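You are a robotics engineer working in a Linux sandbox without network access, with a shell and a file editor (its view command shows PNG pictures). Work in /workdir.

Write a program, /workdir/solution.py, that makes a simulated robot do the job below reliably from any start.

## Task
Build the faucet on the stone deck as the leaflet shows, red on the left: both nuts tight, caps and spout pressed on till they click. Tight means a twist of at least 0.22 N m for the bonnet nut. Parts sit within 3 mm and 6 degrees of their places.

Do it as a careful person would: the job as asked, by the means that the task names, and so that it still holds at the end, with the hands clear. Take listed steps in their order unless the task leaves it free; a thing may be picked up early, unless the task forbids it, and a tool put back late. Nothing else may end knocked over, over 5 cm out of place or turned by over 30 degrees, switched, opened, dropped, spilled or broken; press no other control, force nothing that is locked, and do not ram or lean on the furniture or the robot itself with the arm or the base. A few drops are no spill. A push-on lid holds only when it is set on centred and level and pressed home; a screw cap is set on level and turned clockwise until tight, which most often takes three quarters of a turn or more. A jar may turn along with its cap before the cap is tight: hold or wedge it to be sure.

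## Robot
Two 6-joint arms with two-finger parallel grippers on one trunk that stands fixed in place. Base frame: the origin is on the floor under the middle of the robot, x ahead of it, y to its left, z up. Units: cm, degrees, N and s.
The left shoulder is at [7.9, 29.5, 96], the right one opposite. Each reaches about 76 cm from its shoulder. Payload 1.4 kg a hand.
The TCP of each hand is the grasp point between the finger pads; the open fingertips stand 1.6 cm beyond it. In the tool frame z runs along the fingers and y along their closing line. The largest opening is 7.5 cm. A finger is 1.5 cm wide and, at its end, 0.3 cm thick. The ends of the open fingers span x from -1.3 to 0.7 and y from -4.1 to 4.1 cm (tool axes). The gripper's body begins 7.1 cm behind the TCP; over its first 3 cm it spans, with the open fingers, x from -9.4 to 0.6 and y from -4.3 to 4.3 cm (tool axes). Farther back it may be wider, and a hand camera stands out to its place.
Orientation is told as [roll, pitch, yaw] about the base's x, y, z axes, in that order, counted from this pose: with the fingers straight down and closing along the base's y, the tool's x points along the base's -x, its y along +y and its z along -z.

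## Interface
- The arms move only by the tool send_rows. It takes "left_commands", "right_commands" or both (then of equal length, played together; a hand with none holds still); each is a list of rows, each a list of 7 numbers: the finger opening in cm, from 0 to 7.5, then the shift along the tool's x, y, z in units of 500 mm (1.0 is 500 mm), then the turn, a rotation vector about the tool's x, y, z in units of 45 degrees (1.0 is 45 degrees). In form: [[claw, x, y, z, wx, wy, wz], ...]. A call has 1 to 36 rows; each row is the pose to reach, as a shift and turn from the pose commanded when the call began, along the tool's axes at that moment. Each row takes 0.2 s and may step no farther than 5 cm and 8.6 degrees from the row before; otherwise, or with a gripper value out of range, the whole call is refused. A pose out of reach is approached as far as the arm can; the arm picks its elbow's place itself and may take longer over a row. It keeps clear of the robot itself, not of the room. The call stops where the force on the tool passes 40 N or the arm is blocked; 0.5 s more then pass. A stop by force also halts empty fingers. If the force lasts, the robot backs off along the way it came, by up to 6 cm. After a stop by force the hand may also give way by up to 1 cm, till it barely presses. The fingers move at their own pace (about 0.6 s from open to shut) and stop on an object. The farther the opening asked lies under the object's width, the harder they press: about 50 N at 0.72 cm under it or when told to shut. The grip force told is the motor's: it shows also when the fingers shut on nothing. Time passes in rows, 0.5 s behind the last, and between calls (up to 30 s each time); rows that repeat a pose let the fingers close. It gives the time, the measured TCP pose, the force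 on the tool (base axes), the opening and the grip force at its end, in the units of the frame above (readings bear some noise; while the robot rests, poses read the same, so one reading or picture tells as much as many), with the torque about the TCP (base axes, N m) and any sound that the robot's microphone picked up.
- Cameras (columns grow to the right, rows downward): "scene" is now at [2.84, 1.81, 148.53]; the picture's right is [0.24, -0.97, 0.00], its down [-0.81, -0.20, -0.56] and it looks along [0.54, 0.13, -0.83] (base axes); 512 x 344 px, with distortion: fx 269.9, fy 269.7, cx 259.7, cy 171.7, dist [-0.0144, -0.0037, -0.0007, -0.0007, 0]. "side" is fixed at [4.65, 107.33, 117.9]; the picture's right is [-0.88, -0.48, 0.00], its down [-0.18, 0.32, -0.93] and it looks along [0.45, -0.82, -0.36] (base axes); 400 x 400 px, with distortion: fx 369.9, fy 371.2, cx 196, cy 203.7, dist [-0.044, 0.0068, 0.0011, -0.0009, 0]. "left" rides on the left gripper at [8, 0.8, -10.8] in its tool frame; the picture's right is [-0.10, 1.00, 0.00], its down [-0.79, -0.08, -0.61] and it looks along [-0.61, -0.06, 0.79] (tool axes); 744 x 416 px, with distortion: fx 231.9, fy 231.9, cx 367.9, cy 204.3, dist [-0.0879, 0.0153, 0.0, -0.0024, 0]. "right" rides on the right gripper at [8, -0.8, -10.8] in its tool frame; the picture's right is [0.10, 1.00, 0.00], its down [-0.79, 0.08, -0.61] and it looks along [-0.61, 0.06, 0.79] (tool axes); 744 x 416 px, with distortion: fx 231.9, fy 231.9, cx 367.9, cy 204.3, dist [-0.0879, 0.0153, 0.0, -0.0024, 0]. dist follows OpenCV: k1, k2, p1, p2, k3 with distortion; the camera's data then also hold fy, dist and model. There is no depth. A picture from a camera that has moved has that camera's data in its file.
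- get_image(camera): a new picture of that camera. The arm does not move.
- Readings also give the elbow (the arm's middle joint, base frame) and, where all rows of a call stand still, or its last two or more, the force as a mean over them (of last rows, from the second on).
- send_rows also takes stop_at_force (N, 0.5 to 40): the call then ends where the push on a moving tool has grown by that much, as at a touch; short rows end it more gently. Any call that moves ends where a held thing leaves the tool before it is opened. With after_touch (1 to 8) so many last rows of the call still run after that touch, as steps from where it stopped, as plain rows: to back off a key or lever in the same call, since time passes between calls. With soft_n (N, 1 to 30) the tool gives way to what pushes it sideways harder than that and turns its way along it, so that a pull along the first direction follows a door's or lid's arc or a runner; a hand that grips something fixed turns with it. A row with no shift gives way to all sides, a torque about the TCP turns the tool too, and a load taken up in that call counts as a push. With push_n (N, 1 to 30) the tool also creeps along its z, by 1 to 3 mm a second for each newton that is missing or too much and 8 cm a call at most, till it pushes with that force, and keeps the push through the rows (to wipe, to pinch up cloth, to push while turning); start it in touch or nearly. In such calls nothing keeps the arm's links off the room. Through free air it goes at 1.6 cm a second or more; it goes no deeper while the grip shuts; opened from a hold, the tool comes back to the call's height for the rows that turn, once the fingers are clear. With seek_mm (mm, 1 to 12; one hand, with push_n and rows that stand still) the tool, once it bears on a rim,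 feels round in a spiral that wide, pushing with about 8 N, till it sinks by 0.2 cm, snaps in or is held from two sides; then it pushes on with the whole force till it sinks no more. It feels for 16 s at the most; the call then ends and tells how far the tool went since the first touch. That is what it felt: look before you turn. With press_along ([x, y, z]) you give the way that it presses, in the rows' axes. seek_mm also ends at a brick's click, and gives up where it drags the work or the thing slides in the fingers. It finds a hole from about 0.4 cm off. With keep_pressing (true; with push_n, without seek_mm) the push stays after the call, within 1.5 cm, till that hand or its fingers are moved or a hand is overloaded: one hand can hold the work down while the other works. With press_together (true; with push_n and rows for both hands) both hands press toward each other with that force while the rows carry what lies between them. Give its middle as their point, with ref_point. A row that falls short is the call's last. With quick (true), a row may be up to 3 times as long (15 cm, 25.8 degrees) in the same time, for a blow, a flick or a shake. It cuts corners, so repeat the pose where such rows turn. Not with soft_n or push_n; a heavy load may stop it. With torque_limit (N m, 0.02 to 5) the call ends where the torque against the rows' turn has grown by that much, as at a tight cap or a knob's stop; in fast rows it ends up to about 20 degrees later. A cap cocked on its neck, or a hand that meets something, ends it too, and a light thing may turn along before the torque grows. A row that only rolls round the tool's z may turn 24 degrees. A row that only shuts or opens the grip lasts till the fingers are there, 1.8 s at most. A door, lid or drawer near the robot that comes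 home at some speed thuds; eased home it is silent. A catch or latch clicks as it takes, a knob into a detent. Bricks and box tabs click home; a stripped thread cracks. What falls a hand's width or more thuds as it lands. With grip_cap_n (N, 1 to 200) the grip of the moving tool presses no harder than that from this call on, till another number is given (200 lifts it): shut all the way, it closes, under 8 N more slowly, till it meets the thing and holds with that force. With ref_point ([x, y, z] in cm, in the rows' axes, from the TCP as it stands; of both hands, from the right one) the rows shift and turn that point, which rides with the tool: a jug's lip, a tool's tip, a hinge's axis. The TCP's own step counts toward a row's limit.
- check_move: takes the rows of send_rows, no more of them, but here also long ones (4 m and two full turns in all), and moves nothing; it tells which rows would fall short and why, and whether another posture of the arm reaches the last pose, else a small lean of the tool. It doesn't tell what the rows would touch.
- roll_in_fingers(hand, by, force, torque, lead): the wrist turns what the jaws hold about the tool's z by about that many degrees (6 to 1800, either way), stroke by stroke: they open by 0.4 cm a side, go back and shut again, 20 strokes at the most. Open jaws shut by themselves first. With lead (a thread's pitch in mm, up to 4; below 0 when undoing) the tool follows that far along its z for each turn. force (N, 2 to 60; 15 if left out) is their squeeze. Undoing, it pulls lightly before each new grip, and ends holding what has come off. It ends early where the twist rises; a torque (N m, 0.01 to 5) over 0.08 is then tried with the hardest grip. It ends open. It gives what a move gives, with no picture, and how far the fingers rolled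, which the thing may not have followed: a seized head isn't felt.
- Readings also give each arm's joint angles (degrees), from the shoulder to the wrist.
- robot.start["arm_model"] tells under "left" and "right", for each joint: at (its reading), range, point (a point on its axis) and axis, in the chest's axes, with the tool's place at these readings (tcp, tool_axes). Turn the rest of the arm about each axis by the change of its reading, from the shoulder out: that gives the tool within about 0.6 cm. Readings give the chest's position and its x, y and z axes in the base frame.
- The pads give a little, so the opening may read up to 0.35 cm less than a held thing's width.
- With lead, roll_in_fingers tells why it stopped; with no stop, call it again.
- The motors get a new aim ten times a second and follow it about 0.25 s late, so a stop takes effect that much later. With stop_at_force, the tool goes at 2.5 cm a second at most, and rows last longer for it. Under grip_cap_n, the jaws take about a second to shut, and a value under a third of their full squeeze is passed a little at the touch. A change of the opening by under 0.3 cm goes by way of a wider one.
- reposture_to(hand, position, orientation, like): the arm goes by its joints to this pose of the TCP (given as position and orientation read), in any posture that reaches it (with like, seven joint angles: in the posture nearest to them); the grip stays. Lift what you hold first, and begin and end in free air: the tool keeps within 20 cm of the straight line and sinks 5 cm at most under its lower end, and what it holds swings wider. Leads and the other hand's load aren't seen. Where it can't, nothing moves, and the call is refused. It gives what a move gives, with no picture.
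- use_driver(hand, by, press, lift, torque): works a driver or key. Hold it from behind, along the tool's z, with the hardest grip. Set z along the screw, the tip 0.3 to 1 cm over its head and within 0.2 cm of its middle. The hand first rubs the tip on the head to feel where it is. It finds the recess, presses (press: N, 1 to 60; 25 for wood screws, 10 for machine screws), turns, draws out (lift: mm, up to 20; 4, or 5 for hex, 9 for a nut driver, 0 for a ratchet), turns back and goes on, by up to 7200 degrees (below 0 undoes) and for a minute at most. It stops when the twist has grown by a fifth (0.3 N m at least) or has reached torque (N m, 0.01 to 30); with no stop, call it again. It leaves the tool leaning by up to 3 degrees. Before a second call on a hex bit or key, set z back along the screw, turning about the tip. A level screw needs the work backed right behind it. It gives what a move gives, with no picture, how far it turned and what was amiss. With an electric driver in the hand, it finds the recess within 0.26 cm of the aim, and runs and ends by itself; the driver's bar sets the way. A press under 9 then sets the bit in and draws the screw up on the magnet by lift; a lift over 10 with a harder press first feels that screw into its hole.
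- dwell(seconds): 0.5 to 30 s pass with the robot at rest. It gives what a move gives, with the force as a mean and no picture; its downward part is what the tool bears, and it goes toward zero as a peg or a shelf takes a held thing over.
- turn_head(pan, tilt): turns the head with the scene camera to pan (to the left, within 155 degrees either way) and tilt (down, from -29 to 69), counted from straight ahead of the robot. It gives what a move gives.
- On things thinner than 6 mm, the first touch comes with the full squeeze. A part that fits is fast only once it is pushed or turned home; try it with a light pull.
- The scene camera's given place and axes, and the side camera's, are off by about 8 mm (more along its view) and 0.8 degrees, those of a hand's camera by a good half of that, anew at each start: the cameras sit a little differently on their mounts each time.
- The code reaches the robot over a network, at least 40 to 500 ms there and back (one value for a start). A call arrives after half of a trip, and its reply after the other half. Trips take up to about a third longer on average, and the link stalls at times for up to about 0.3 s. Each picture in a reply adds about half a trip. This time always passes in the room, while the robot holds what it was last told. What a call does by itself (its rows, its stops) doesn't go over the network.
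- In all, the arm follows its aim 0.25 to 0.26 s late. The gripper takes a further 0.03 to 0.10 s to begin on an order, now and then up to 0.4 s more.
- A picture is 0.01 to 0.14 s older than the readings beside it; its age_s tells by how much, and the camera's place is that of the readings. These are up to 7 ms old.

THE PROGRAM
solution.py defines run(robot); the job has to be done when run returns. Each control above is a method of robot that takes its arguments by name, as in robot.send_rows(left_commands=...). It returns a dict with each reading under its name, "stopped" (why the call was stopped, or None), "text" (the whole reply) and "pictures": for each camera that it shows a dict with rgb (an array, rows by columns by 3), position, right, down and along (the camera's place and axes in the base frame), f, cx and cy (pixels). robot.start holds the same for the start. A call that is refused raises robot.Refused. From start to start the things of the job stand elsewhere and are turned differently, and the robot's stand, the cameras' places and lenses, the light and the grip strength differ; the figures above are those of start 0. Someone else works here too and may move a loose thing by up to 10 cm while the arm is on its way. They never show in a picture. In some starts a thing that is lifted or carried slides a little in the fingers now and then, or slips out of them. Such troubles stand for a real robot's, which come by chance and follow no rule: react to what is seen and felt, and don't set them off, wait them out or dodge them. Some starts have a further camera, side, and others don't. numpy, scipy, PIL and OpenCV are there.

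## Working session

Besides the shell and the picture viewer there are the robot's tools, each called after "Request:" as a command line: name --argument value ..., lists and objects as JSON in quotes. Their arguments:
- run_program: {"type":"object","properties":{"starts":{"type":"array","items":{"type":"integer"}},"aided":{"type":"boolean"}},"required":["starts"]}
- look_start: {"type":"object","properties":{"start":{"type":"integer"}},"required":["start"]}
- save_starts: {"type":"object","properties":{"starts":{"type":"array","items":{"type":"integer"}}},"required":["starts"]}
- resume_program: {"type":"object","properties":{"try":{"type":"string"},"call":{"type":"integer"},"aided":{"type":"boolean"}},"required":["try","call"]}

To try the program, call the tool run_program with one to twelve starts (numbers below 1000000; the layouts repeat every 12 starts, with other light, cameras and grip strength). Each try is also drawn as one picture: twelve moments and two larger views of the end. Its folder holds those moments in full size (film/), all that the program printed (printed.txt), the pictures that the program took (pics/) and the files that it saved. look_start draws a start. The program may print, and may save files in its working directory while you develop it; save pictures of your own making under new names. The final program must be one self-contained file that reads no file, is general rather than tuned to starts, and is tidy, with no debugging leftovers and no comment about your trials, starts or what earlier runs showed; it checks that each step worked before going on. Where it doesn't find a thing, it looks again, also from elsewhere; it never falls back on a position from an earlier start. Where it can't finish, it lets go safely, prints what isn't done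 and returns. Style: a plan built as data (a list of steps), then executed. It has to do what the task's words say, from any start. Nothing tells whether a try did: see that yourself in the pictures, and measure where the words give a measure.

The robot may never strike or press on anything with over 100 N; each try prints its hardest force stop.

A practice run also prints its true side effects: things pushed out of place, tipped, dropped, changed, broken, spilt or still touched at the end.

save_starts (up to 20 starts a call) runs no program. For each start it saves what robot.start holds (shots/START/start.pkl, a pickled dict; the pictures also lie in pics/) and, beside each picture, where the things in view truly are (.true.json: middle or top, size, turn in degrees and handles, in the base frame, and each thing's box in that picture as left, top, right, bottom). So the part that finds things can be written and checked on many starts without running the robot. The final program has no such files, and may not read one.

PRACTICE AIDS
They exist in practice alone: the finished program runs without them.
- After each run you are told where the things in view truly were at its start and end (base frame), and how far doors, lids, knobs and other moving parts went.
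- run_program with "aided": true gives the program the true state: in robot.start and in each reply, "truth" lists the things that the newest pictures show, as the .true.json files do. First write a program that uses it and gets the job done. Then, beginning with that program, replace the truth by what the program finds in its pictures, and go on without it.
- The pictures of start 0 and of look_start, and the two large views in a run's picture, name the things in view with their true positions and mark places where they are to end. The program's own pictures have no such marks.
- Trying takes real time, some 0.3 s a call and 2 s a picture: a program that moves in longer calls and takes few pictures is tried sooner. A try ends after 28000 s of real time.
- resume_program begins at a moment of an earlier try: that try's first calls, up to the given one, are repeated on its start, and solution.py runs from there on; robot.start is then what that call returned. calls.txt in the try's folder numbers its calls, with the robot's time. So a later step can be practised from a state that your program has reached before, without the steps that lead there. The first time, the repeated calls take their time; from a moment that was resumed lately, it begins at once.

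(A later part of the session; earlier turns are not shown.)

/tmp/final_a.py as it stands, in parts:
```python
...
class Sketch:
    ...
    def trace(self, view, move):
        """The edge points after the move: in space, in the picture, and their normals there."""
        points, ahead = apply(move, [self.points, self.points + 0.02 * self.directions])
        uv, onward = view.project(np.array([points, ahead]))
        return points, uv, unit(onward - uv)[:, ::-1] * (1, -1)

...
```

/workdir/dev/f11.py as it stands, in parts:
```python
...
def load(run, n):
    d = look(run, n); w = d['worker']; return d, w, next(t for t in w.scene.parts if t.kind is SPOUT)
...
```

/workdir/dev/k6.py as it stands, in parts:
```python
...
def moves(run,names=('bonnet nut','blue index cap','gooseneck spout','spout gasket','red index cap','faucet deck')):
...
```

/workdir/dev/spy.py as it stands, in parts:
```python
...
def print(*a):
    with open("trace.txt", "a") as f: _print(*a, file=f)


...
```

```bash
cd /workdir; for n in 60 61 62 63 64 65 66 67 69 71; do echo "== $n"; grep -E "^(fit|square|press_home)|SIGHT|TURNED|PLANTED|FAILED|Traceback" runs/033_start$n/trace.txt | uniq -c | cut -c1-210 | head -14; done
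```

```text
== 60
      1   PLANTED: slide -0.8578030932449878 0.5139784559875352
      1   SIGHT[122] clicked False 64.3 -> 70.0 scores [np.float64(0.42), np.float64(0.4)] err [0.06 0.1  0.04] tilt 3/2 yawerr 1 deckpos [-2.43 -4.14] foot 2.3 yaw 69
      1     TURNED -71.0 of -70.0 in 4 calls, rise 1.1 F [ 2.9 -0.4 -0.4] clicked False
      8 square spout shank: the left hand has no clear way
      1 FAILED 49
== 61
      8 fit spout shank: the spout is out of reach
      1 FAILED 48
== 62
      1 fit low base shank: the low base is not where it was
      1   SIGHT[137] clicked False -6.0 -> -9.8 scores [np.float64(0.36), np.float64(0.34)] err [ 0.39  0.11 -0.26] tilt 4/2 yawerr -1 deckpos [-5.4  0.9] foot 2.8 yaw -9
      1     TURNED 9.6 of 9.8 in 3 calls, rise 0.7 F [-2.8  1.5 -1.6] clicked False
      1   SIGHT[157] clicked False -0.7 -> -0.1 scores [np.float64(0.42), np.float64(0.35)] err [ 0.62  0.04 -0.69] tilt 4/3 yawerr -0 deckpos [-5.5  0.2] foot 3.2 yaw 0
      1   SIGHT[182] clicked True 0.1 -> -0.6 scores [np.float64(0.43), np.float64(0.36)] err [ 0.08  0.11 -0.07] tilt 0/1 yawerr -1 deckpos [-5.1  0. ] foot 2.7 yaw 0
== 63
      8 fit spout shank: the spout is out of reach
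      1 FAILED 48
== 64
      6 fit spout shank: the spout does not go on
      1 fit spout shank: the right hand fell short
      1 fit spout shank: the spout does not go on
      1 FAILED 48
== 65
      8 fit spout shank: the spout is out of reach
      1 FAILED 48
== 66
      1 fit low base shank: the low base is not where it was
      1 fit spout shank: the spout does not come up with the hand
      1   PLANTED: slide -0.559512893548245 -0.828821646648584
      1   SIGHT[151] clicked False -0.1 -> -1.0 scores [np.float64(0.34), np.float64(0.36)] err [0.1  0.14 0.05] tilt 2/2 yawerr -0 deckpos [-5.31  0.11] foot 2.3 yaw -1
      1   SIGHT[178] clicked True -1.2 -> -1.3 scores [np.float64(0.38), np.float64(0.39)] err [ 0.14  0.08 -0.  ] tilt 0/1 yawerr -0 deckpos [-5.11  0.12] foot 2.7 yaw -1
== 67
      8 fit spout shank: the spout does not go on
      1 FAILED 48
== 69
      1   PLANTED: slide -0.16386699652087378 0.986482441532148
      1 fit spout shank: the spout does not go on
      1 fit spout shank: the right hand fell short
      1   SIGHT[211] clicked False 30.5 -> 29.9 scores [np.float64(0.35), np.float64(0.4)] err [ 0.18  0.07 -0.01] tilt 2/2 yawerr 2 deckpos [-4.89 -1.98] foot 2.4 yaw 28
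      1     TURNED -30.7 of -29.9 in 4 calls, rise 0.6 F [-3.2 -0.1  0.3] clicked False
      1   SIGHT[233] clicked False -2.4 -> -1.3 scores [np.float64(0.37), np.float64(0.44)] err [ 0.1   0.02 -0.  ] tilt 2/2 yawerr 2 deckpos [-5.31  0.16] foot 2.3 yaw -3
      1   PLANTED: turn 8
      1     TURNED 1.3 of 8.0 in 5 calls, rise 0.0 F [10.7 -5.2  3.4] clicked True
      1   PLANTED: belief set to 0
      1   SIGHT[267] clicked True -0.0 -> -0.8 scores [np.float64(0.34), np.float64(0.43)] err [ 0.21 -0.01  0.  ] tilt 0/1 yawerr 1 deckpos [-5.21  0.15] foot 2.7 yaw -2
== 71
      1 fit low base shank: the left arm would be stretched too far
      1 fit low base shank: the low base slipped out of the fingers
      3 fit low base shank: the low base does not go on
      1 fit low base shank: the left hand fell short
      2 fit low base shank: the low base does not go on
      1 FAILED 42
      8 fit spout shank: the spout is out of reach
      1 FAILED 48
```

```bash
cd /workdir; cat > /tmp/tr.sh <<'EOF'
#!/bin/bash
# run from-pattern count
awk "/$2/{c++} c>=1" /workdir/runs/$1/trace.txt | grep -v "crept" | sed 's/ \(rc\|bc\|bn\|tb\|ch\|ric\|bic\|g\|lb\|lr\|wrc\|t\|eh\):[TF][^ ]*//g; s/np.float64//g; s/deckpos/dp/; s/  */ /g' | cut -c1-${4:-150} | head -$3
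EOF
chmod +x /tmp/tr.sh; /tmp/tr.sh 033_start67 "STEP 48" 62; echo; /tmp/tr.sh 033_start64 "STEP 48" 50
```

```text
STEP 48 fit spout shank call 105 t 273.3 cpu 203
 approach spout at [ 59.78 -25.43 74.28] right lean 65 tip 4.6 off 72 spare 3.1 head-on
 look[109] d:T.63 s:T.84 err [ 0.3 0.01 -0.2 ] tilt 0/0 yawerr 1
 look[111] s:T.83 err [ 0.34 0.02 -0.21] tilt 0/1 yawerr 0
 shut gap 2.08 force 59.2
 look[122] s:T.44 err [ 0.43 -0.05 0.03] tilt 2/4 yawerr 2 dp [ 2.02 -37.85] foot 0.2 yaw 2
 slip_on right lean 65 tip 4.6 off 31 spare 6.1 head-on
 look[124] d:T.80 s:T.38 err [ 0.31 0.13 -0.05] tilt 0/2 yawerr 2 dp [-5.58 -0.6 ] foot 9.1 yaw -2
 align[125] rise -0.71 [0.26 0.64][ 2. -1. 0.] -> [ 0.1 0.3 1. 1.1 -0.8 0.4] F [ 0.3 -0.4 -0.1]
 align[126] rise -0.29 [0.15 0.3 ][ 1. -1. 0.] -> [-0. 0.1 0.4 0.1 -0.1 0.5] F [ 0.2 0.7 -0.4]
 look[128] d:T.67/.68 s:T.45/.45/.46/.45 err [ 0.31 -0.01 0.08] tilt 2/1 yawerr 1 dp [-5.4 -0.19] foot 7.5 yaw -2
 look[132] d:T.62/.63 s:T.45/.47/.47/.47 err [ 0.31 -0.06 0.07] tilt 2/1 yawerr 2 dp [-5.5 -0.19] foot 7.4 yaw -2
 align[133] rise -0.40 [0.08 0.07][-1. -0. 0.] -> [-0.1 -0.3 0.1 -1.3 0.3 -0.1] F [-10.3 -6.8 -3.2]
 look[134] d:T.63/.62 s:T.45/.47/.47/.47 err [ 0.17 0.04 -0.06] tilt 2/2 yawerr 2 dp [-5.2 0.02] foot 7.4 yaw -2
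 align[135] rise -0.40 [-0.13 -0.33][-2. 0. -0.] -> [ 0.1 -0.2 0.1 -0.6 0. -0.6] F [-11.3 -7.6 -3.4]
 look[136] d:T.61/.65 s:T.44/.45/.45/.45 err [0.18 0.02 0.03] tilt 1/1 yawerr 3 dp [-5.4 0.01] foot 7.3 yaw -2
 align[137] rise -0.40 [ 0.1 -0.27][-1. -0. -1.] -> [-0. -0.1 0.4 0. -0.1 0.2] F [ 1.7 0.3 -0.6]
 look[138] d:T.64/.65 s:T.46/.47/.47/.47 err [0.22 0.03 0.05] tilt 1/1 yawerr 2 dp [-5.3 0.01] foot 6.9 yaw -2
 align[139] rise -0.40 [-0.04 -0.14][-0. -0. 0.] -> [ 0.1 0.1 0.5 0.3 -0.4 0.1] F [ 1.1 -0.2 -0.1]
 look[140] d:T.63/.64 s:T.44/.46/.46/.46 err [ 0.31 -0.06 0.1 ] tilt 1/1 yawerr 2 dp [-5.5 -0.09] foot 6.5 yaw -2
 align[141] rise -0.40 [0.11 0.08][ 0. -0. -0.] -> [ 0.2 0.1 0.4 0.3 -0.4 -0.1] F [0.1 0. 0.6]
 look[142] d:T.62/.62 s:T.48/.48/.49/.48 err [ 0.25 -0.06 0.03] tilt 1/1 yawerr 2 dp [-5.5 -0.09] foot 6.1 yaw -2
 align[143] rise -0.00 [0.17 0.07][ 0. -0. -0.] -> [ 0.2 0.1 0.3 0. -0.2 -0.2] F [ 0.1 -1.2 -1.5]
 look[144] d:T.63/.65 s:T.47/.47/.47/.47 err [0.23 0.05 0.07] tilt 1/1 yawerr 2 dp [-5.5 -0.19] foot 5.7 yaw -2
 align[145] rise -0.00 [0.18 0.04][-0. -0. -0.] -> [-0. -0. -0.1 -0.1 0. 0. ] F [-9.4 -6.7 -3.2]
 look[146] d:T.64/.65 s:T.48/.48/.48/.48 err [0.19 0. 0.09] tilt 1/1 yawerr 2 dp [-5.3 -0.09] foot 5.8 yaw -2
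 align[147] rise -0.40 [-0.01 -0.03][-0. 0. 0.] -> [-0.1 -0.1 0.2 -0.1 0.5 -0.2] F [-2.2 -0.8 -1.1]
 look[148] d:T.65/.66 s:T.47/.48/.48/.48 err [0.16 0.01 0.14] tilt 2/0 yawerr 2 dp [-5.2 0.02] foot 5.5 yaw -2
 align[149] rise -0.00 [-0.14 -0.13][-0. 0. -0.] -> [-0.2 -0.1 0. -0.3 0.5 -0.1] F [2.9 1.9 0.1]
 look[150] d:T.66/.67 s:T.48/.49/.49/.48 err [ 0.2 -0.06 0.14] tilt 2/0 yawerr 2 dp [-5.2 0.02] foot 5.5 yaw -2
 align[151] rise -0.00 [-0.18 -0.09][-0. 0. -0.] -> [-0.2 -0.1 -0. -0.4 0.5 -0.1] F [ 3.5 2.1 -2. ]
 look[152] d:T.66/.68 s:T.47/.48/.48/.48 err [ 0.16 -0.03 0.18] tilt 2/1 yawerr 2 dp [-5.2 0.02] foot 5.4 yaw -2
 align[153] rise -0.00 [-0.14 -0.13][-1. 0. -0.] -> [-0.1 -0.1 -0. -0.3 0.3 0. ] F [-0.5 -0.2 -3.7]
 look[154] d:T.66/.67 s:T.49 err [ 0.23 -0.06 0.21] tilt 2/0 yawerr 2 dp [-5.3 0.01] foot 5.5 yaw -2
 align[155] rise -0.40 [-0.08 -0.07][-0. 0. 0.] -> [-0.1 -0. 0.1 0.1 0.3 0.2] F [-4.9 -3.1 -1.7]
 look[156] d:T.66/.67 s:T.48/.49/.49/.48 err [ 0.23 -0.06 0.17] tilt 2/0 yawerr 2 dp [-5.3 0.01] foot 5.5 yaw -2
 align[157] rise -0.40 [-0.09 -0.02][0. 0. 0.] -> [-0.1 -0. 0.1 -0.1 0.5 0.1] F [3.2 1.2 1. ]
 look[158] d:T.66/.66 s:T.48/.49/.48/.49 err [ 0.24 -0.15 0.08] tilt 2/0 yawerr 2 dp [-5.31 0.11] foot 5.4 yaw -2
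 align[159] rise -0.40 [-0.13 -0.06][-0. 1. 0.] -> [-0.2 -0.1 0.1 -0.3 0.5 0.1] F [-5.8 -3.7 0.6]
 look[160] d:T.64/.66 s:T.46/.47/.47/.47 err [ 0.27 -0.11 0.13] tilt 2/0 yawerr 2 dp [-5.31 0.11] foot 5.3 yaw -2
 align[161] rise -0.00 [-0.16 -0.11][-0. 1. 0.] -> [-0.1 -0.2 -0. -0.2 0.4 -0.1] F [-7.6 -4.5 -2.3]
 look[162] d:T.66/.67 s:T.47/.47/.47/.47 err [ 0.18 -0.15 0.18] tilt 2/0 yawerr 2 dp [-5.31 0.21] foot 5.4 yaw -2
 align[163] rise -0.00 [-0.05 -0.18][-0. 0. -0.] -> [-0.1 -0.1 0. -0. 0.1 -0. ] F [-10. -5.8 -3. ]
 look[164] d:T.66/.66 s:T.48/.49/.49/.49 err [ 0.26 -0.21 0.22] tilt 2/1 yawerr 2 dp [-5.31 0.21] foot 5.4 yaw -2
 align[165] rise -0.40 [-0.1 -0.1][-0. 0. -0.] -> [-0.1 -0.2 0.1 -0.4 0.3 -0.1] F [3. 3.2 1.2]
 look[166] d:T.66/.68 s:T.48/.49/.49/.48 err [ 0.23 -0.14 0.25] tilt 2/1 yawerr 2 dp [-5.31 0.21] foot 5.3 yaw -2
 align[167] rise -0.00 [-0.09 -0.21][-0. 0. -0.] -> [-0.1 -0.2 -0. -0.5 0.4 -0.2] F [0.2 1.7 0. ]
 look[168] d:T.63/.64 s:T.48/.49/.49/.49 err [ 0.22 -0.15 0.25] tilt 2/1 yawerr 2 dp [-5.31 0.21] foot 5.2 yaw -2
 align[169] rise -0.00 [-0.09 -0.22][-1. 0. -0.] -> [-0.1 -0.1 -0.1 -0.3 0.3 -0.3] F [-4.2 -0.4 -3.1]
 look[170] d:T.66/.67 s:T.47/.48/.48/.48 err [ 0.3 -0.2 0.22] tilt 2/0 yawerr 2 dp [-5.41 0.21] foot 5.3 yaw -2
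 align[171] rise -0.00 [-0.05 -0.16][-0. 0. -0.] -> [-0. -0.1 -0. -0.2 0.3 -0.3] F [10.8 9.1 -2. ]
 look[172] d:T.64/.66 s:T.47/.48/.48/.48 err [ 0.28 -0.21 0.24] tilt 2/0 yawerr 2 dp [-5.41 0.21] foot 5.3 yaw -2
 align[173] rise -0.40 [-0.03 -0.13][-0. 0. -0.] -> [-0. -0.1 0.1 -0.3 0.3 -0.3] F [-4.5 -0.8 -0.8]
 look[174] d:T.65/.66 s:T.47/.48/.48/.48 err [ 0.27 -0.22 0.17] tilt 2/1 yawerr 2 dp [-5.41 0.21] foot 5.3 yaw -2
 align[175] rise -0.40 [-0.03 -0.15][-0. 0. -0.] -> [-0. -0.1 0.1 -0.3 0.3 -0.2] F [-7.1 -1.5 0.6]
 look[176] d:T.66/.67 s:T.48/.49/.49/.49 err [ 0.27 -0.2 0.15] tilt 2/0 yawerr 2 dp [-5.41 0.21] foot 5.3 yaw -2
 align[177] rise -0.40 [-0.03 -0.15][-0. 0. -0.] -> [-0. -0.1 0.1 -0.3 0.3 -0.2] F [0.9 2.2 3.5]
 look[178] d:T.65/.66 s:T.48/.49/.49/.49 err [ 0.27 -0.19 0.12] tilt 2/0 yawerr 2 dp [-5.41 0.21] foot 5.3 yaw -2
fit spout shank: the spout does not go on
 slip_on right lean 65 tip 4.6 off 31 spare 6.1 head-on
 look[181] d:T.73/.74 s:T.36 err [ 0.18 -0.25 -0.05] tilt 4/4 yawerr 1 dp [-5.79 -0.3 ] foot 8.1 yaw -2
 align[182] rise 0.00 [0.83 0.77][ 2. -3. 0.] -> [-0.1 0.2 -0. 0.5 -0. 0.6] F [ 6.3 5. -1.2]

STEP 48 fit spout shank call 94 t 225.3 cpu 129
 approach spout at [ 62.45 -19.84 74.18] right lean 65 tip 4.6 off 67 spare 2.5 head-on
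 look[98] d:T.71 s:T.80 err [ 0.36 -0.1 -0.19] tilt 0/1 yawerr 0
 look[100] s:T.80 err [ 0.42 -0.1 -0.22] tilt 0/1 yawerr 0
 shut gap 2.11 force 55.3
 look[107] s:T.44 err [ 0.67 -0.16 0.1 ] tilt 1/3 yawerr 2 dp [ -1.33 -38.78] foot 0.2 yaw -4
 slip_on right lean 65 tip 4.6 off 5 spare 4.3 head-on
 look[109] d:T.78 s:T.44 err [ 0.23 -0.08 0.01] tilt 1/3 yawerr 1 dp [-5.14 1.37] foot 8.7 yaw -30
 align[110] rise -0.31 [0.36 0.9 ][ 2. -1. -0.] -> [ 0.3 0.2 0.7 1.1 -1. 0.3] F [1.7 0.6 0.2]
 align[111] rise -0.23 [0.33 0.25][ 1. -1. 0.] -> [-0.1 0.1 0.2 0. -0. 0.4] F [0.3 0.6 0.3]
 look[113] d:T.84 s:T.45/.45/.45/.45 err [ 0.27 -0.17 0.05] tilt 2/1 yawerr 1 dp [-4.8 1.95] foot 7.6 yaw -31
 look[117] d:T.74/.74 s:T.39/.41/.42/.42 err [ 0.09 -0.17 0.15] tilt 2/1 yawerr 2 dp [-4.8 1.95] foot 7.5 yaw -31
 align[118] rise -0.40 [0.06 0.06][-1. 0. 0.] -> [-0.1 -0.1 0.5 -0.7 0.2 0.2] F [-10.5 -8.6 -3.2]
 look[119] d:T.74/.75 s:T.40/.42/.42/.41 err [ 0.13 -0.23 0.02] tilt 2/1 yawerr 2 dp [-4.69 2.15] foot 7.2 yaw -31
 align[120] rise -0.40 [-0.09 -0.13][-1. 0. 0.] -> [-0.2 -0.4 -0.1 -0.9 0.5 0.1] F [-8.3 -7.9 -3.2]
 look[121] d:T.75/.75 s:T.42/.43/.42/.43 err [ 0.09 -0.19 0.02] tilt 2/1 yawerr 2 dp [-4.48 2.34] foot 7.3 yaw -31
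 align[122] rise -0.40 [-0.27 -0.42][-1. 1. 0.] -> [-0. -0.1 0.4 -0. -0.1 -0.1] F [-5.5 -5.1 -3.4]
 look[123] d:T.75/.74 s:T.43/.44/.44/.44 err [ 0.11 -0.23 0.06] tilt 1/1 yawerr 2 dp [-4.69 2.15] foot 6.9 yaw -30
 align[124] rise -0.40 [-0.03 -0.09][-0. -0. -0.] -> [ 0.2 0.2 0.6 0.2 -0.5 -0. ] F [ 1.2 0.6 -2.1]
 look[125] d:T.76/.76 s:T.44/.44/.44/.44 err [ 0.03 -0.22 0.07] tilt 1/1 yawerr 2 dp [-4.8 1.95] foot 6.3 yaw -30
 align[126] rise -0.00 [0.19 0.12][-0. -1. -0.] -> [ 0.2 0.1 0.1 0.1 -0.5 -0.2] F [-1.5 -1.9 -1.1]
 look[127] d:T.76/.75 s:T.46/.46/.46/.46 err [-0.02 -0.16 0.12] tilt 1/1 yawerr 2 dp [-4.8 1.95] foot 6.2 yaw -30
 align[128] rise -0.00 [0.22 0.05][-0. -0. -0.] -> [-0.1 -0.2 -0.1 -0.1 0.3 -0.1] F [-8.2 -7.8 -2.5]
 look[129] d:T.76 s:T.44/.44/.43/.44 err [-0.06 -0.18 0.09] tilt 1/0 yawerr 2 dp [-4.49 2.14] foot 6.3 yaw -30
 align[130] rise -0.00 [-0.13 -0.18][-0. 0. -0.] -> [ 0. 0.1 0.4 0.2 -0.1 -0.1] F [ 7.1 6.7 -2.9]
 look[131] d:T.71/.71 s:T.45/.46/.46/.47 err [ 0.01 -0.23 0.22] tilt 1/1 yawerr 3 dp [-4.7 1.95] foot 5.7 yaw -30
 align[132] rise -0.40 [0.05 0.1 ][ 0. -0. -0.] -> [ 0.1 0. 0.2 0.2 -0.2 -0.2] F [-4.3 -3.4 -0.3]
 look[133] d:T.74/.74 s:T.48/.48/.48/.48 err [-0.02 -0.19 0.09] tilt 1/1 yawerr 3 dp [-4.7 1.95] foot 5.7 yaw -30
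 align[134] rise -0.40 [0.07 0.03][ 0. -0. -0.] -> [-0.1 -0.1 0.2 -0.2 0.2 0.1] F [-0.8 -0.3 0.6]
 look[135] d:T.74/.74 s:T.46/.46/.46/.47 err [ 0.01 -0.24 0.08] tilt 1/1 yawerr 4 dp [-4.6 2.04] foot 5.5 yaw -31
 align[136] rise -0.40 [-0.1 -0.07][-0. 0. 0.] -> [-0.1 -0.2 0.1 -0.6 0.5 -0. ] F [1.9 1.5 0.3]
 look[137] d:T.72/.72 s:T.44/.44/.44/.44 err [ 0.01 -0.28 0.12] tilt 1/1 yawerr 3 dp [-4.59 2.14] foot 5.3 yaw -30
 align[138] rise -0.00 [-0.14 -0.18][-1. 0. -0.] -> [-0.1 -0.2 -0.1 -0.4 0.5 0.2] F [-3.8 -3.4 -1.2]
 look[139] d:T.73/.74 s:T.47/.48/.48/.48 err [-0.06 -0.2 0.1 ] tilt 2/1 yawerr 4 dp [-4.49 2.14] foot 5.4 yaw -31
 align[140] rise -0.00 [-0.16 -0.24][-1. 0. 0.] -> [-0.1 -0.2 0. -0.5 0.4 0.2] F [ 0.7 0.4 -5.1]
 look[141] d:T.71/.71 s:T.45/.46/.46/.46 err [ 0.08 -0.36 0.13] tilt 2/1 yawerr 4 dp [-4.69 2.25] foot 5.3 yaw -31
 align[142] rise -0.00 [-0.09 -0.2 ][-1. 0. 0.] -> [-0.2 0. -0. -0.2 0.1 0. ] F [-4. -2.5 -5. ]
 look[143] d:T.70/.70 s:T.44/.46/.46/.46 err [ 0.1 -0.52 0.04] tilt 2/1 yawerr 4 dp [-4.69 2.25] foot 5.3 yaw -30
 align[144] rise -0.40 [-0.09 -0.03][-0. 0. -0.] -> [-0. -0.2 0.1 -0.5 0.4 -0.2] F [9.3 8.8 0.2]
 look[145] d:T.70/.70 s:T.48/.48/.48/.48 err [-0.03 -0.37 0.12] tilt 2/1 yawerr 4 dp [-4.69 2.25] foot 5.2 yaw -30
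 align[146] rise -0.00 [-0.01 -0.22][-1. 0. -0.] -> [-0.1 -0. -0.1 -0. 0.2 -0.2] F [ 2.5 3.4 -3. ]
 look[147] d:T.70/.70 s:T.47/.48/.47/.48 err [ 0.07 -0.47 0.11] tilt 2/0 yawerr 4 dp [-4.79 2.25] foot 5.3 yaw -30
 align[148] rise -0.40 [ 0.01 -0.09][-0. 0. -0.] -> [ 0. -0.1 0.1 0. 0.1 -0.2] F [-3.9 -5.1 -1.1]
 look[149] d:T.71/.72 s:T.46/.47/.47/.47 err [ 0.04 -0.46 -0.01] tilt 2/1 yawerr 4 dp [-4.79 2.25] foot 5.3 yaw -30
 align[150] rise -0.40 [ 0.05 -0.1 ][-0. 0. -0.] -> [-0. -0.2 0.2 -0.5 0.5 -0.3] F [-6.5 -5.5 -1.5]
 look[151] d:T.70/.71 s:T.47/.49/.48/.48 err [ 0.05 -0.41 0.08] tilt 2/1 yawerr 4 dp [-4.79 2.25] foot 5.1 yaw -30
 align[152] rise -0.00 [-0.01 -0.21][-1. 1. -0.] -> [-0.1 -0.1 -0. -0.2 0.3 -0. ] F [-1.8 -0.5 0.1]
 look[153] d:T.69/.69 s:T.46/.48/.46/.46 err [-0. -0.52 0.1 ] tilt 2/0 yawerr 4 dp [-4.68 2.35] foot 5.2 yaw -30
 align[154] rise -0.00 [-0.03 -0.16][-0. 0. -0.] -> [-0.1 -0.1 -0.1 -0.3 0.3 -0.1] F [ 6. 8.5 -0.2]
 look[155] d:T.69/.70 s:T.47/.49/.48/.48 err [ 0.02 -0.47 0.14] tilt 2/0 yawerr 4 dp [-4.69 2.25] foot 5.2 yaw -30
```

```bash
cd /workdir; /tmp/tr.sh 033_start60 "SIGHT" 14; echo; /tmp/tr.sh 033_start69 "PLANTED: turn" 22; python3 - <<'EOF'
import pickle, numpy as np
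np.set_printoptions(precision=2, suppress=True, linewidth=200)
for r, lo, hi in (('033_start69', 240, 256), ('033_start60', 128, 148)):
    for m in pickle.load(open(f'/workdir/runs/{r}/moves.pkl', 'rb')):
        if lo <= m['call'] <= hi: print(m['call'], m['n'], m['aim'][:3, 3], m['read'][:3, 3], m['F'], m['T'], m['gap'], m['o'], m['stopped'])
EOF
```

```text
 SIGHT[122] clicked False 64.3 -> 70.0 scores [(0.42), (0.4)] err [0.06 0.1 0.04] tilt 3/2 yawerr 1 dp [-2.43 -4.14] foot 2.3 yaw 69
 approach spout at [55.45 29.54 83.32] left lean 65 tip 4.6 off -4 spare 23.6 head-on
 look[125] d:T.81 s:T.40/.43 err [0.05 0.08 0.04] tilt 3/2 yawerr 1 dp [-2.43 -4.14] foot 2.3 yaw 69
 look[127] s:T.44/.46 err [0.06 0.07 0.04] tilt 3/2 yawerr 0 dp [-2.43 -4.14] foot 2.3 yaw 69
 shut gap 2.12 force 50.2
 TURNED -71.0 of -70.0 in 4 calls, rise 1.1 F [ 2.9 -0.4 -0.4] clicked False
 look[142] d:T.69/.69 s:T.34/.33 err [ 0.12 0.73 -0.42] tilt 4/2 yawerr -5 dp [-5.39 -0.69] foot 3.0 yaw 6
square spout shank: the left hand has no clear way
square spout shank: the left hand has no clear way
square spout shank: the left hand has no clear way
square spout shank: the left hand has no clear way
square spout shank: the left hand has no clear way
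square spout shank: the left hand has no clear way
square spout shank: the left hand has no clear way

 PLANTED: turn 8
 approach spout at [64.1 3.58 83.14] left lean 56 tip 8.8 off 25 spare 4.8
 look[235] s:T.58 err [ 0.09 0.02 -0.03] tilt 2/2 yawerr 1 dp [-5.31 0.16] foot 2.3 yaw -3
 look[237] s:T.39/.36 err [ 0.11 0.02 -0.01] tilt 2/1 yawerr 1 dp [-5.31 0.16] foot 2.3 yaw -3
 [243] heard: snap
 shut gap 2.16 force 53.4
 [250] stopped in row 3 (left hand): the torque grew by the amount asked; the commanded pose is now the measured one
 TURNED 1.3 of 8.0 in 5 calls, rise 0.0 F [10.7 -5.2 3.4] clicked True
 look[256] s:T.60 err [-0.01 0.02 -0.1 ] tilt 0/2 yawerr -0 dp [-5.21 0.15] foot 2.7 yaw -2
STEP 50 press_home spout shank call 256 t 402.8 cpu 117
STEP 51 inspect call 256 t 402.8 cpu 117
STEP 54 square spout shank call 263 t 415.1 cpu 118
 PLANTED: belief set to 0
 SIGHT[267] clicked True -0.0 -> -0.8 scores [(0.34), (0.43)] err [ 0.21 -0.01 0. ] tilt 0/1 yawerr 1 dp [-5.21 0.15] foot 2.7 yaw -2
STEP 58 press_home spout shank call 267 t 421.8 cpu 120
CLICKED ['shank']
END [] calls 268 t 428.1 cpu 120
240 2 [64.69  6.57 93.47] [64.46  6.56 93.44] [-10.2   5.4  -1.6] [-0.01  0.08 -0.01] 3.9 {} None
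241 2 [64.63  6.64 93.24] [64.49  6.67 93.32] [ 0.5 -0.7  2.9] [0.01 0.09 0.01] 3.9 {} None
242 2 [64.54  6.6  93.13] [64.46  6.55 93.14] [ 5.6 -2.4  2.8] [-0.03  0.22  0.02] 3.9 {} None
243 2 [64.5   6.66 93.16] [64.59  6.63 93.26] [ 7.6 -4.6  4.2] [-0.06  0.3  -0.04] 3.9 {} None
244 2 [64.4   6.66 93.13] [64.66  6.62 93.33] [ 6.3 -3.9  1.9] [0.02 0.12 0.02] 3.9 {} None
245 2 [64.27  6.67 93.05] [64.6   6.58 93.35] [ 8.  -3.6  2.6] [0.06 0.29 0.03] 3.9 {} None
246 1 [64.27  6.67 93.05] [64.57  6.64 93.31] [-2.7  2.4  0.6] [-0.14 -0.18 -0.13] 2.16 {} None
247 3 [64.27  6.67 94.36] [64.45  6.67 93.58] [ -3.6   3.9 -10.1] [ 0.18 -0.23  0.17] 2.16 {} None
248 2 [64.26  6.68 94.86] [64.31  6.65 93.73] [ -2.1   3.9 -11.8] [ 0.13 -0.25  0.08] 2.16 {} None
249 2 [64.25  6.68 95.36] [64.08  6.63 93.86] [  1.1   2.8 -13.8] [ 0.09 -0.24  0.09] 2.16 {} None
250 3 [64.19  6.5  95.38] [64.4  6.6 93.6] [19.4 -7.5 -3.3] [0.12 0.3  0.12] 2.16 {'torque_limit': 0.3} stopped in row 3 (left hand): the torque grew by the amount asked; the commanded pose is now the measured one
251 2 [64.4  6.6 92.3] [64.47  6.6  93.33] [10.7 -5.2  3.4] [0.05 0.33 0.06] 2.16 {} None
253 1 [64.47  6.6  93.33] [64.5   6.62 93.39] [-2.7  2.7 -0.5] [-0.01  0.   -0.02] 3.96 {} None
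254 6 [64.51  6.67 95.41] [64.65  6.65 95.11] [-0.3  0.2 -3.7] [-0.04 -0.06  0.02] 3.96 {} None
255 12 [ 64.49   6.69 100.04] [ 64.58   6.63 100.09] [-6.7  4.6 -2.8] [-0.05 -0.07 -0.03] 3.96 {} None
128 2 [54.71 27.16 90.31] [54.56 27.19 90.37] [-5.6  2.   1.4] [-0.01  0.03  0.07] 3.91 {} None
129 2 [55.08 27.11 89.74] [54.7  27.16 89.54] [-6.  -0.2  1.5] [-0.02  0.11  0.04] 3.91 {} None
130 2 [55.62 27.08 89.85] [55.42 27.11 89.82] [-7.7  2.4  0.3] [-0.06 -0.16 -0.04] 3.89 {} None
131 2 [55.67 27.07 89.57] [55.4  27.04 89.39] [-6.   0.9  1.3] [-0.03  0.07  0.  ] 3.91 {} None
132 2 [55.73 27.13 89.71] [55.44 27.21 89.45] [-4.2  0.7 -0.1] [-0.02 -0.01  0.08] 3.91 {} None
133 2 [55.74 27.06 89.77] [55.5  27.04 89.52] [-6.   0.5  0. ] [-0.02 -0.04  0.05] 3.91 {} None
134 1 [55.74 27.06 89.77] [55.52 27.18 89.51] [-1.  -0.4  2.9] [0.02 0.07 0.1 ] 2.12 {} None
135 3 [55.74 27.06 91.09] [55.5  27.13 89.9 ] [ 12.2   0.  -20.3] [-0.3  -1.17 -0.07] 2.12 {} None
136 15 [55.46 28.22 91.43] [55.47 28.3  90.94] [-7.5 -6.3 -3.6] [ 0.01 -0.1   0.05] 2.12 {'torque_limit': 0.3} None
137 2 [55.47 28.22 91.44] [55.36 28.31 90.96] [-8.5 -6.9 -4.6] [ 0.05 -0.04  0.02] 2.12 {'torque_limit': 0.3} None
138 2 [55.47 28.23 91.14] [55.34 28.29 90.8 ] [ 2.9 -0.4 -0.4] [-0.06  0.01  0.02] 2.12 {} None
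139 1 [55.47 28.23 91.14] [55.42 28.32 91.01] [-8.9 -5.3 -0.5] [0.09 0.02 0.01] 3.93 {} None
140 6 [54.9  30.03 91.71] [54.92 29.88 91.83] [5.9 1.7 0.5] [-0.05 -0.01 -0.02] 3.93 {} None
141 7 [54.36 32.12 92.81] [54.43 31.96 93.09] [-9.  -6.7 -1.3] [-0.06  0.    0.04] 3.93 {} None
143 24 [ 25.59  50.94 101.  ] [ 25.83  50.97 101.08] [-3.1 -3.9 -3.1] [ 0.03 -0.08 -0.06] 7.5 {} None
144 20 [ 43.47  22.51 103.  ] [ 43.62  22.52 103.1 ] [-9.2  1.9 -6.2] [ 0.04 -0.11  0.06] 7.5 {} None
146 10 [ 44.09  33.13 103.  ] [ 44.12  33.17 103.  ] [-7.2 -1.  -3.8] [ 0.08 -0.04  0.07] 7.5 {} None
148 14 [ 25.65  50.92 100.95] [ 25.5   50.78 100.88] [2.5 1.4 1. ] [-0.02  0.11  0.09] 7.5 {} None
```

```bash
cd /workdir; for r in runs/024* runs/026* runs/028* runs/030* runs/033*; do echo "${r:5} $(grep -h 'slip_on' $r/trace.txt | uniq -c | sed 's/  */ /g; s/slip_on//' | head -2 | tr '\n' ';')"; done | grep lean; /tmp/tr.sh 033_start69 "PLANTED: slide" 200 | grep -v align | cut -c1-125 | head -48; sed -n 307,333p src/85_planning.py
```

```text
024_start36  1  left lean 71 tip 10.6 off 1 spare 24.6;
024_start38  1  right lean 78 tip 10.6 off -45 spare 4.5;
024_start39  1  left lean 71 tip 10.6 off 4 spare 26.6;
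024_start40  1  right lean 71 tip 10.6 off -10 spare 5.8;
024_start41  1  right lean 78 tip 10.6 off -6 spare 5.2;
026_start42  1  right lean 56 tip 8.8 off -41 spare 4.1;
026_start43  1  right lean 71 tip 10.6 off -44 spare 4.0;
026_start45  1  right lean 71 tip 10.6 off -28 spare 5.1;
026_start46  1  right lean 71 tip 10.6 off -42 spare 4.3;
026_start47  1  right lean 71 tip 10.6 off -8 spare 7.3;
028_start48  1  left lean 71 tip 10.6 off 2 spare 24.5;
028_start49  1  right lean 78 tip 10.6 off -10 spare 5.9;
028_start50  1  right lean 78 tip 10.6 off -44 spare 4.3;
028_start52  1  right lean 78 tip 10.6 off -40 spare 2.8;
028_start53  1  right lean 78 tip 10.6 off -5 spare 5.1;
030_start54  1  right lean 56 tip 8.8 off -41 spare 4.1;
030_start55  1  right lean 71 tip 10.6 off -44 spare 4.0;
030_start56  1  right lean 71 tip 10.6 off -45 spare 7.1;
030_start57  1  right lean 71 tip 10.6 off -28 spare 5.2;
030_start58  1  right lean 71 tip 10.6 off -42 spare 4.3;
030_start59  1  right lean 71 tip 10.6 off -8 spare 7.3;
033_start60  1  left lean 65 tip 4.6 off -14 spare 23.1 head-on;
033_start62  1  right lean 65 tip 4.6 off 31 spare 4.9 head-on;
033_start64  8  right lean 65 tip 4.6 off 5 spare 4.3 head-on;
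033_start66  1  right lean 56 tip 10.6 off -41 spare 4.0;
033_start67  3  right lean 65 tip 4.6 off 31 spare 6.1 head-on; 5  right lean 65 tip 4.6 off 31 spare 6.0 head-on;
033_start69  3  right lean 56 tip 10.6 off 2 spare 2.9;
 PLANTED: slide -0.16386699652087378 0.986482441532148
 slip_on right lean 56 tip 10.6 off 2 spare 2.9
 look[94] d:T.74/.78 s:T.29 err [ 1.53 0.77 -0.34] tilt 1/2 yawerr 1 dp [-6.46 -3.85] foot 8.9 yaw 30
 look[98] d:T.69/.70 s:T.20/.19/.39/.38 err [ 0.32 -0.05 0.01] tilt 1/1 yawerr 1 dp [-5.95 -2.59] foot 7.3 yaw 31
 look[100] d:T.81 s:T.42/.42/.43/.43 err [ 0.32 -0.09 0.06] tilt 1/1 yawerr 1 dp [-5.94 -2.49] foot 7.3 yaw 31
 look[102] d:T.81 s:T.36/.45/.46/.45 err [ 0.13 -0.03 0.04] tilt 4/2 yawerr 1 dp [-4.48 -1.82] foot 7.9 yaw 31
 look[104] d:T.81 s:T.42/.42/.42/.42 err [ 0.24 -0. 0.09] tilt 2/0 yawerr 1 dp [-4.9 -2.08] foot 7.6 yaw 30
 look[106] d:T.82 s:T.41/.42/.42/.42 err [0.31 0. 0.14] tilt 2/1 yawerr -0 dp [-5.01 -2.17] foot 7.1 yaw 31
 look[108] d:T.80 s:T.41/.43/.43/.43 err [ 0.14 -0.03 0.03] tilt 1/2 yawerr 0 dp [-5.23 -2.35] foot 5.8 yaw 31
 look[110] d:T.80 s:T.45/.46/.46/.46 err [-0.09 -0.07 -0.04] tilt 2/0 yawerr 1 dp [-4.59 -2.01] foot 5.4 yaw 31
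 look[112] d:T.79 s:T.45/.46/.46/.46 err [-0.03 0.07 -0.01] tilt 3/0 yawerr 1 dp [-4.6 -2.11] foot 5.4 yaw 31
 look[114] d:T.78 s:T.42/.44/.44/.44 err [ 0.03 0.04 -0.13] tilt 5/2 yawerr 1 dp [-3.98 -1.86] foot 6.7 yaw 31
 look[116] d:T.79 s:T.45/.45/.45/.45 err [0.03 0.1 0. ] tilt 3/1 yawerr 1 dp [-4.31 -2.23] foot 6.6 yaw 30
 look[118] d:T.79 s:T.43/.43/.43/.43 err [-0.05 0.06 -0.03] tilt 2/1 yawerr 1 dp [-4.73 -2.4 ] foot 5.6 yaw 30
 look[120] d:T.78 s:T.44/.44/.44/.44 err [-0.07 0.05 -0.03] tilt 3/0 yawerr 2 dp [-4.62 -2.31] foot 5.6 yaw 30
 look[122] d:T.78 s:T.44/.44/.44/.44 err [-0.03 0.04 -0.05] tilt 3/0 yawerr 2 dp [-4.52 -2.31] foot 5.5 yaw 30
 look[124] d:T.80 s:T.45/.45/.45/.45 err [-0.04 0.06 -0.11] tilt 3/0 yawerr 2 dp [-4.41 -2.22] foot 5.5 yaw 30
 look[126] d:T.75/.76 s:T.43/.45/.45/.45 err [ 0.01 0.06 -0.11] tilt 3/1 yawerr 2 dp [-4.3 -2.13] foot 5.5 yaw 30
 look[128] d:T.80 s:T.42/.43/.44/.43 err [ 0. 0.12 -0.14] tilt 3/0 yawerr 2 dp [-4.42 -2.32] foot 5.6 yaw 30
 look[130] d:T.79 s:T.43/.44/.44/.44 err [ 0.02 0.03 -0.07] tilt 3/0 yawerr 2 dp [-4.52 -2.31] foot 5.7 yaw 30
 look[132] d:T.78 s:T.37/.42/.42/.42 err [ 0.16 0.14 -0.28] tilt 2/1 yawerr 2 dp [-4.52 -2.31] foot 5.8 yaw 30
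 look[134] d:T.75/.75 s:T.37/.43/.43/.43 err [ 0.07 -0. -0.11] tilt 3/2 yawerr 2 dp [-4.51 -2.22] foot 5.8 yaw 30
 look[136] d:T.75/.75 s:T.42/.42/.42/.42 err [ 0.04 0.05 -0.14] tilt 3/1 yawerr 2 dp [-4.62 -2.31] foot 5.6 yaw 30
 look[138] d:T.77 s:T.41/.43/.43/.43 err [ 0.15 0.07 -0.17] tilt 3/0 yawerr 2 dp [-4.62 -2.31] foot 5.7 yaw 30
 look[140] d:T.76/.77 s:T.37/.42/.43/.42 err [ 0.18 0.02 -0.22] tilt 3/1 yawerr 2 dp [-4.51 -2.22] foot 5.7 yaw 30
 look[142] d:T.76 s:T.35/.43/.42/.42 err [ 0.12 0.04 -0.13] tilt 3/2 yawerr 1 dp [-4.51 -2.22] foot 5.8 yaw 30
 look[144] d:T.76 s:T.42/.42/.42/.42 err [ 0.03 0.06 -0.06] tilt 3/1 yawerr 2 dp [-4.62 -2.31] foot 5.5 yaw 30
 look[146] d:T.76 s:T.40/.42/.41/.42 err [ 0.04 0.06 -0.09] tilt 3/0 yawerr 2 dp [-4.72 -2.3 ] foot 5.5 yaw 30
 look[148] d:T.77 s:T.40/.43/.42/.42 err [ 0.13 0.13 -0.14] tilt 3/0 yawerr 2 dp [-4.62 -2.31] foot 5.6 yaw 30
 look[150] d:T.75/.76 s:T.38/.44/.44/.43 err [ 0.23 0.1 -0.25] tilt 3/1 yawerr 2 dp [-4.61 -2.21] foot 5.6 yaw 30
 look[152] d:T.75/.76 s:T.41/.42/.43/.42 err [ 0.16 0.08 -0.21] tilt 3/0 yawerr 2 dp [-4.51 -2.22] foot 5.6 yaw 30
 look[154] d:T.78 s:T.40/.43/.42/.43 err [ 0.25 0.08 -0.15] tilt 3/0 yawerr 1 dp [-4.61 -2.21] foot 5.6 yaw 30
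 look[156] d:T.75/.76 s:T.41/.42/.43/.43 err [ 0.23 0.08 -0.12] tilt 3/0 yawerr 1 dp [-4.61 -2.21] foot 5.6 yaw 30
 look[158] d:T.77 s:T.42/.43/.43/.43 err [ 0.2 0.1 -0.19] tilt 3/0 yawerr 1 dp [-4.61 -2.21] foot 5.6 yaw 30
fit spout shank: the spout does not go on
 slip_on right lean 56 tip 10.6 off 2 spare 2.9
 look[161] s:T.29 err [ 0.44 -0.17 0.23] tilt 3/4 yawerr 1 dp [-5.75 -2.61] foot 7.1 yaw 30
fit spout shank: the right hand fell short
 slip_on right lean 56 tip 10.6 off 2 spare 2.9
 look[166] s:T.32 err [ 0.28 -0. 0.26] tilt 3/4 yawerr 1 dp [-5.86 -2.7 ] foot 7.4 yaw 30
 look[170] d:T.73/.74 s:T.38/.39/.40/.39 err [ 0.38 -0.24 0.07] tilt 4/1 yawerr 1 dp [-4.69 -2. ] foot 7.3 yaw 30
 look[172] d:T.80 s:T.44/.44/.45/.44 err [ 0.35 -0.11 0.08] tilt 4/1 yawerr 1 dp [-4.69 -2. ] foot 7.3 yaw 30
 look[174] d:T.79 s:T.42/.43/.43/.43 err [0.32 0.01 0.13] tilt 4/2 yawerr 1 dp [-4.38 -1.83] foot 8.0 yaw 30
 look[176] d:T.79 s:T.43/.43/.43/.43 err [ 0.38 -0. 0.15] tilt 3/0 yawerr 1 dp [-4.9 -2.08] foot 7.9 yaw 30
 look[178] d:T.79 s:T.41/.41/.41/.42 err [ 0.37 -0.14 0.11] tilt 3/0 yawerr 1 dp [-5. -2.07] foot 7.5 yaw 30
 look[180] d:T.81 s:T.41/.41/.41/.41 err [0.35 0.01 0.1 ] tilt 2/1 yawerr 1 dp [-5.11 -2.16] foot 7.0 yaw 30
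 look[182] d:T.81 s:T.42/.42/.42/.41 err [ 0.23 -0.1 0.11] tilt 2/1 yawerr 1 dp [-5.11 -2.16] foot 5.8 yaw 30
 look[184] d:T.81 s:T.43/.42/.43/.42 err [ 0.3 -0.05 0. ] tilt 3/0 yawerr 1 dp [-4.79 -1.99] foot 5.7 yaw 30
def plan_way(obstacles, side, start, goal, balls):
    """Straight stretches from start to goal that keep clear: as few and as low as will do. None if there are none."""
    def room(poses):
        return np.minimum(*clearances(obstacles, side, poses, balls)).min(1)

    ends, best = room([start, goal]), (-2.0, None)
    q_start, spare_start = solve(side, start)
    across = cross(Z, outward(side, start[:3, 3]))
    dodges = 0 * Z, -6 * start[:3, 2], 5 * across, -5 * across
    for dodge, by_home, rise in itertools.product(dodges, (False, True), (None, 0, 3, 6, 10, 15, 21)):
        stops, level = [shifted(start, dodge), goal], max(start[2, 3], goal[2, 3]) + (rise or 0)
        if rise is not None:
            stops[1:1] = [within_reach(side, shifted(end, Z * (level - end[2, 3]))) if level > end[2, 3] + 0.5 else None
                          for end in stops]
        if by_home:
            stops.insert(len(stops) // 2, polar(side, heading(outward(side, (start + goal)[:3, 3] / 2)), 40, level, 25))
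        stops = [start] * bool(dodge.any()) + [stop for stop in stops if stop is not None]
        poses = np.array([pose for a, b in zip(stops, stops[1:]) for pose in line(a, b)])
        q, spare = solve(side, poses)
        if spare.min() > min(0.7, spare_start - 0.04) and leeway(q).min() > min(2, leeway(q_start) - 1):
            rooms = room(poses)
            wanted = np.minimum(*(end - 0.2 + 0.3 * norm((poses - pose)[:, :2, 3]) for end, pose in zip(ends, (start, goal))))
            if (rooms > np.minimum(wanted, 3.0)).all():
                return stops[1:]
            best = max(best, ((rooms - np.minimum(wanted, 1.8)).min(), stops[1:]), key=lambda option: option[0])
    return best[1]
```

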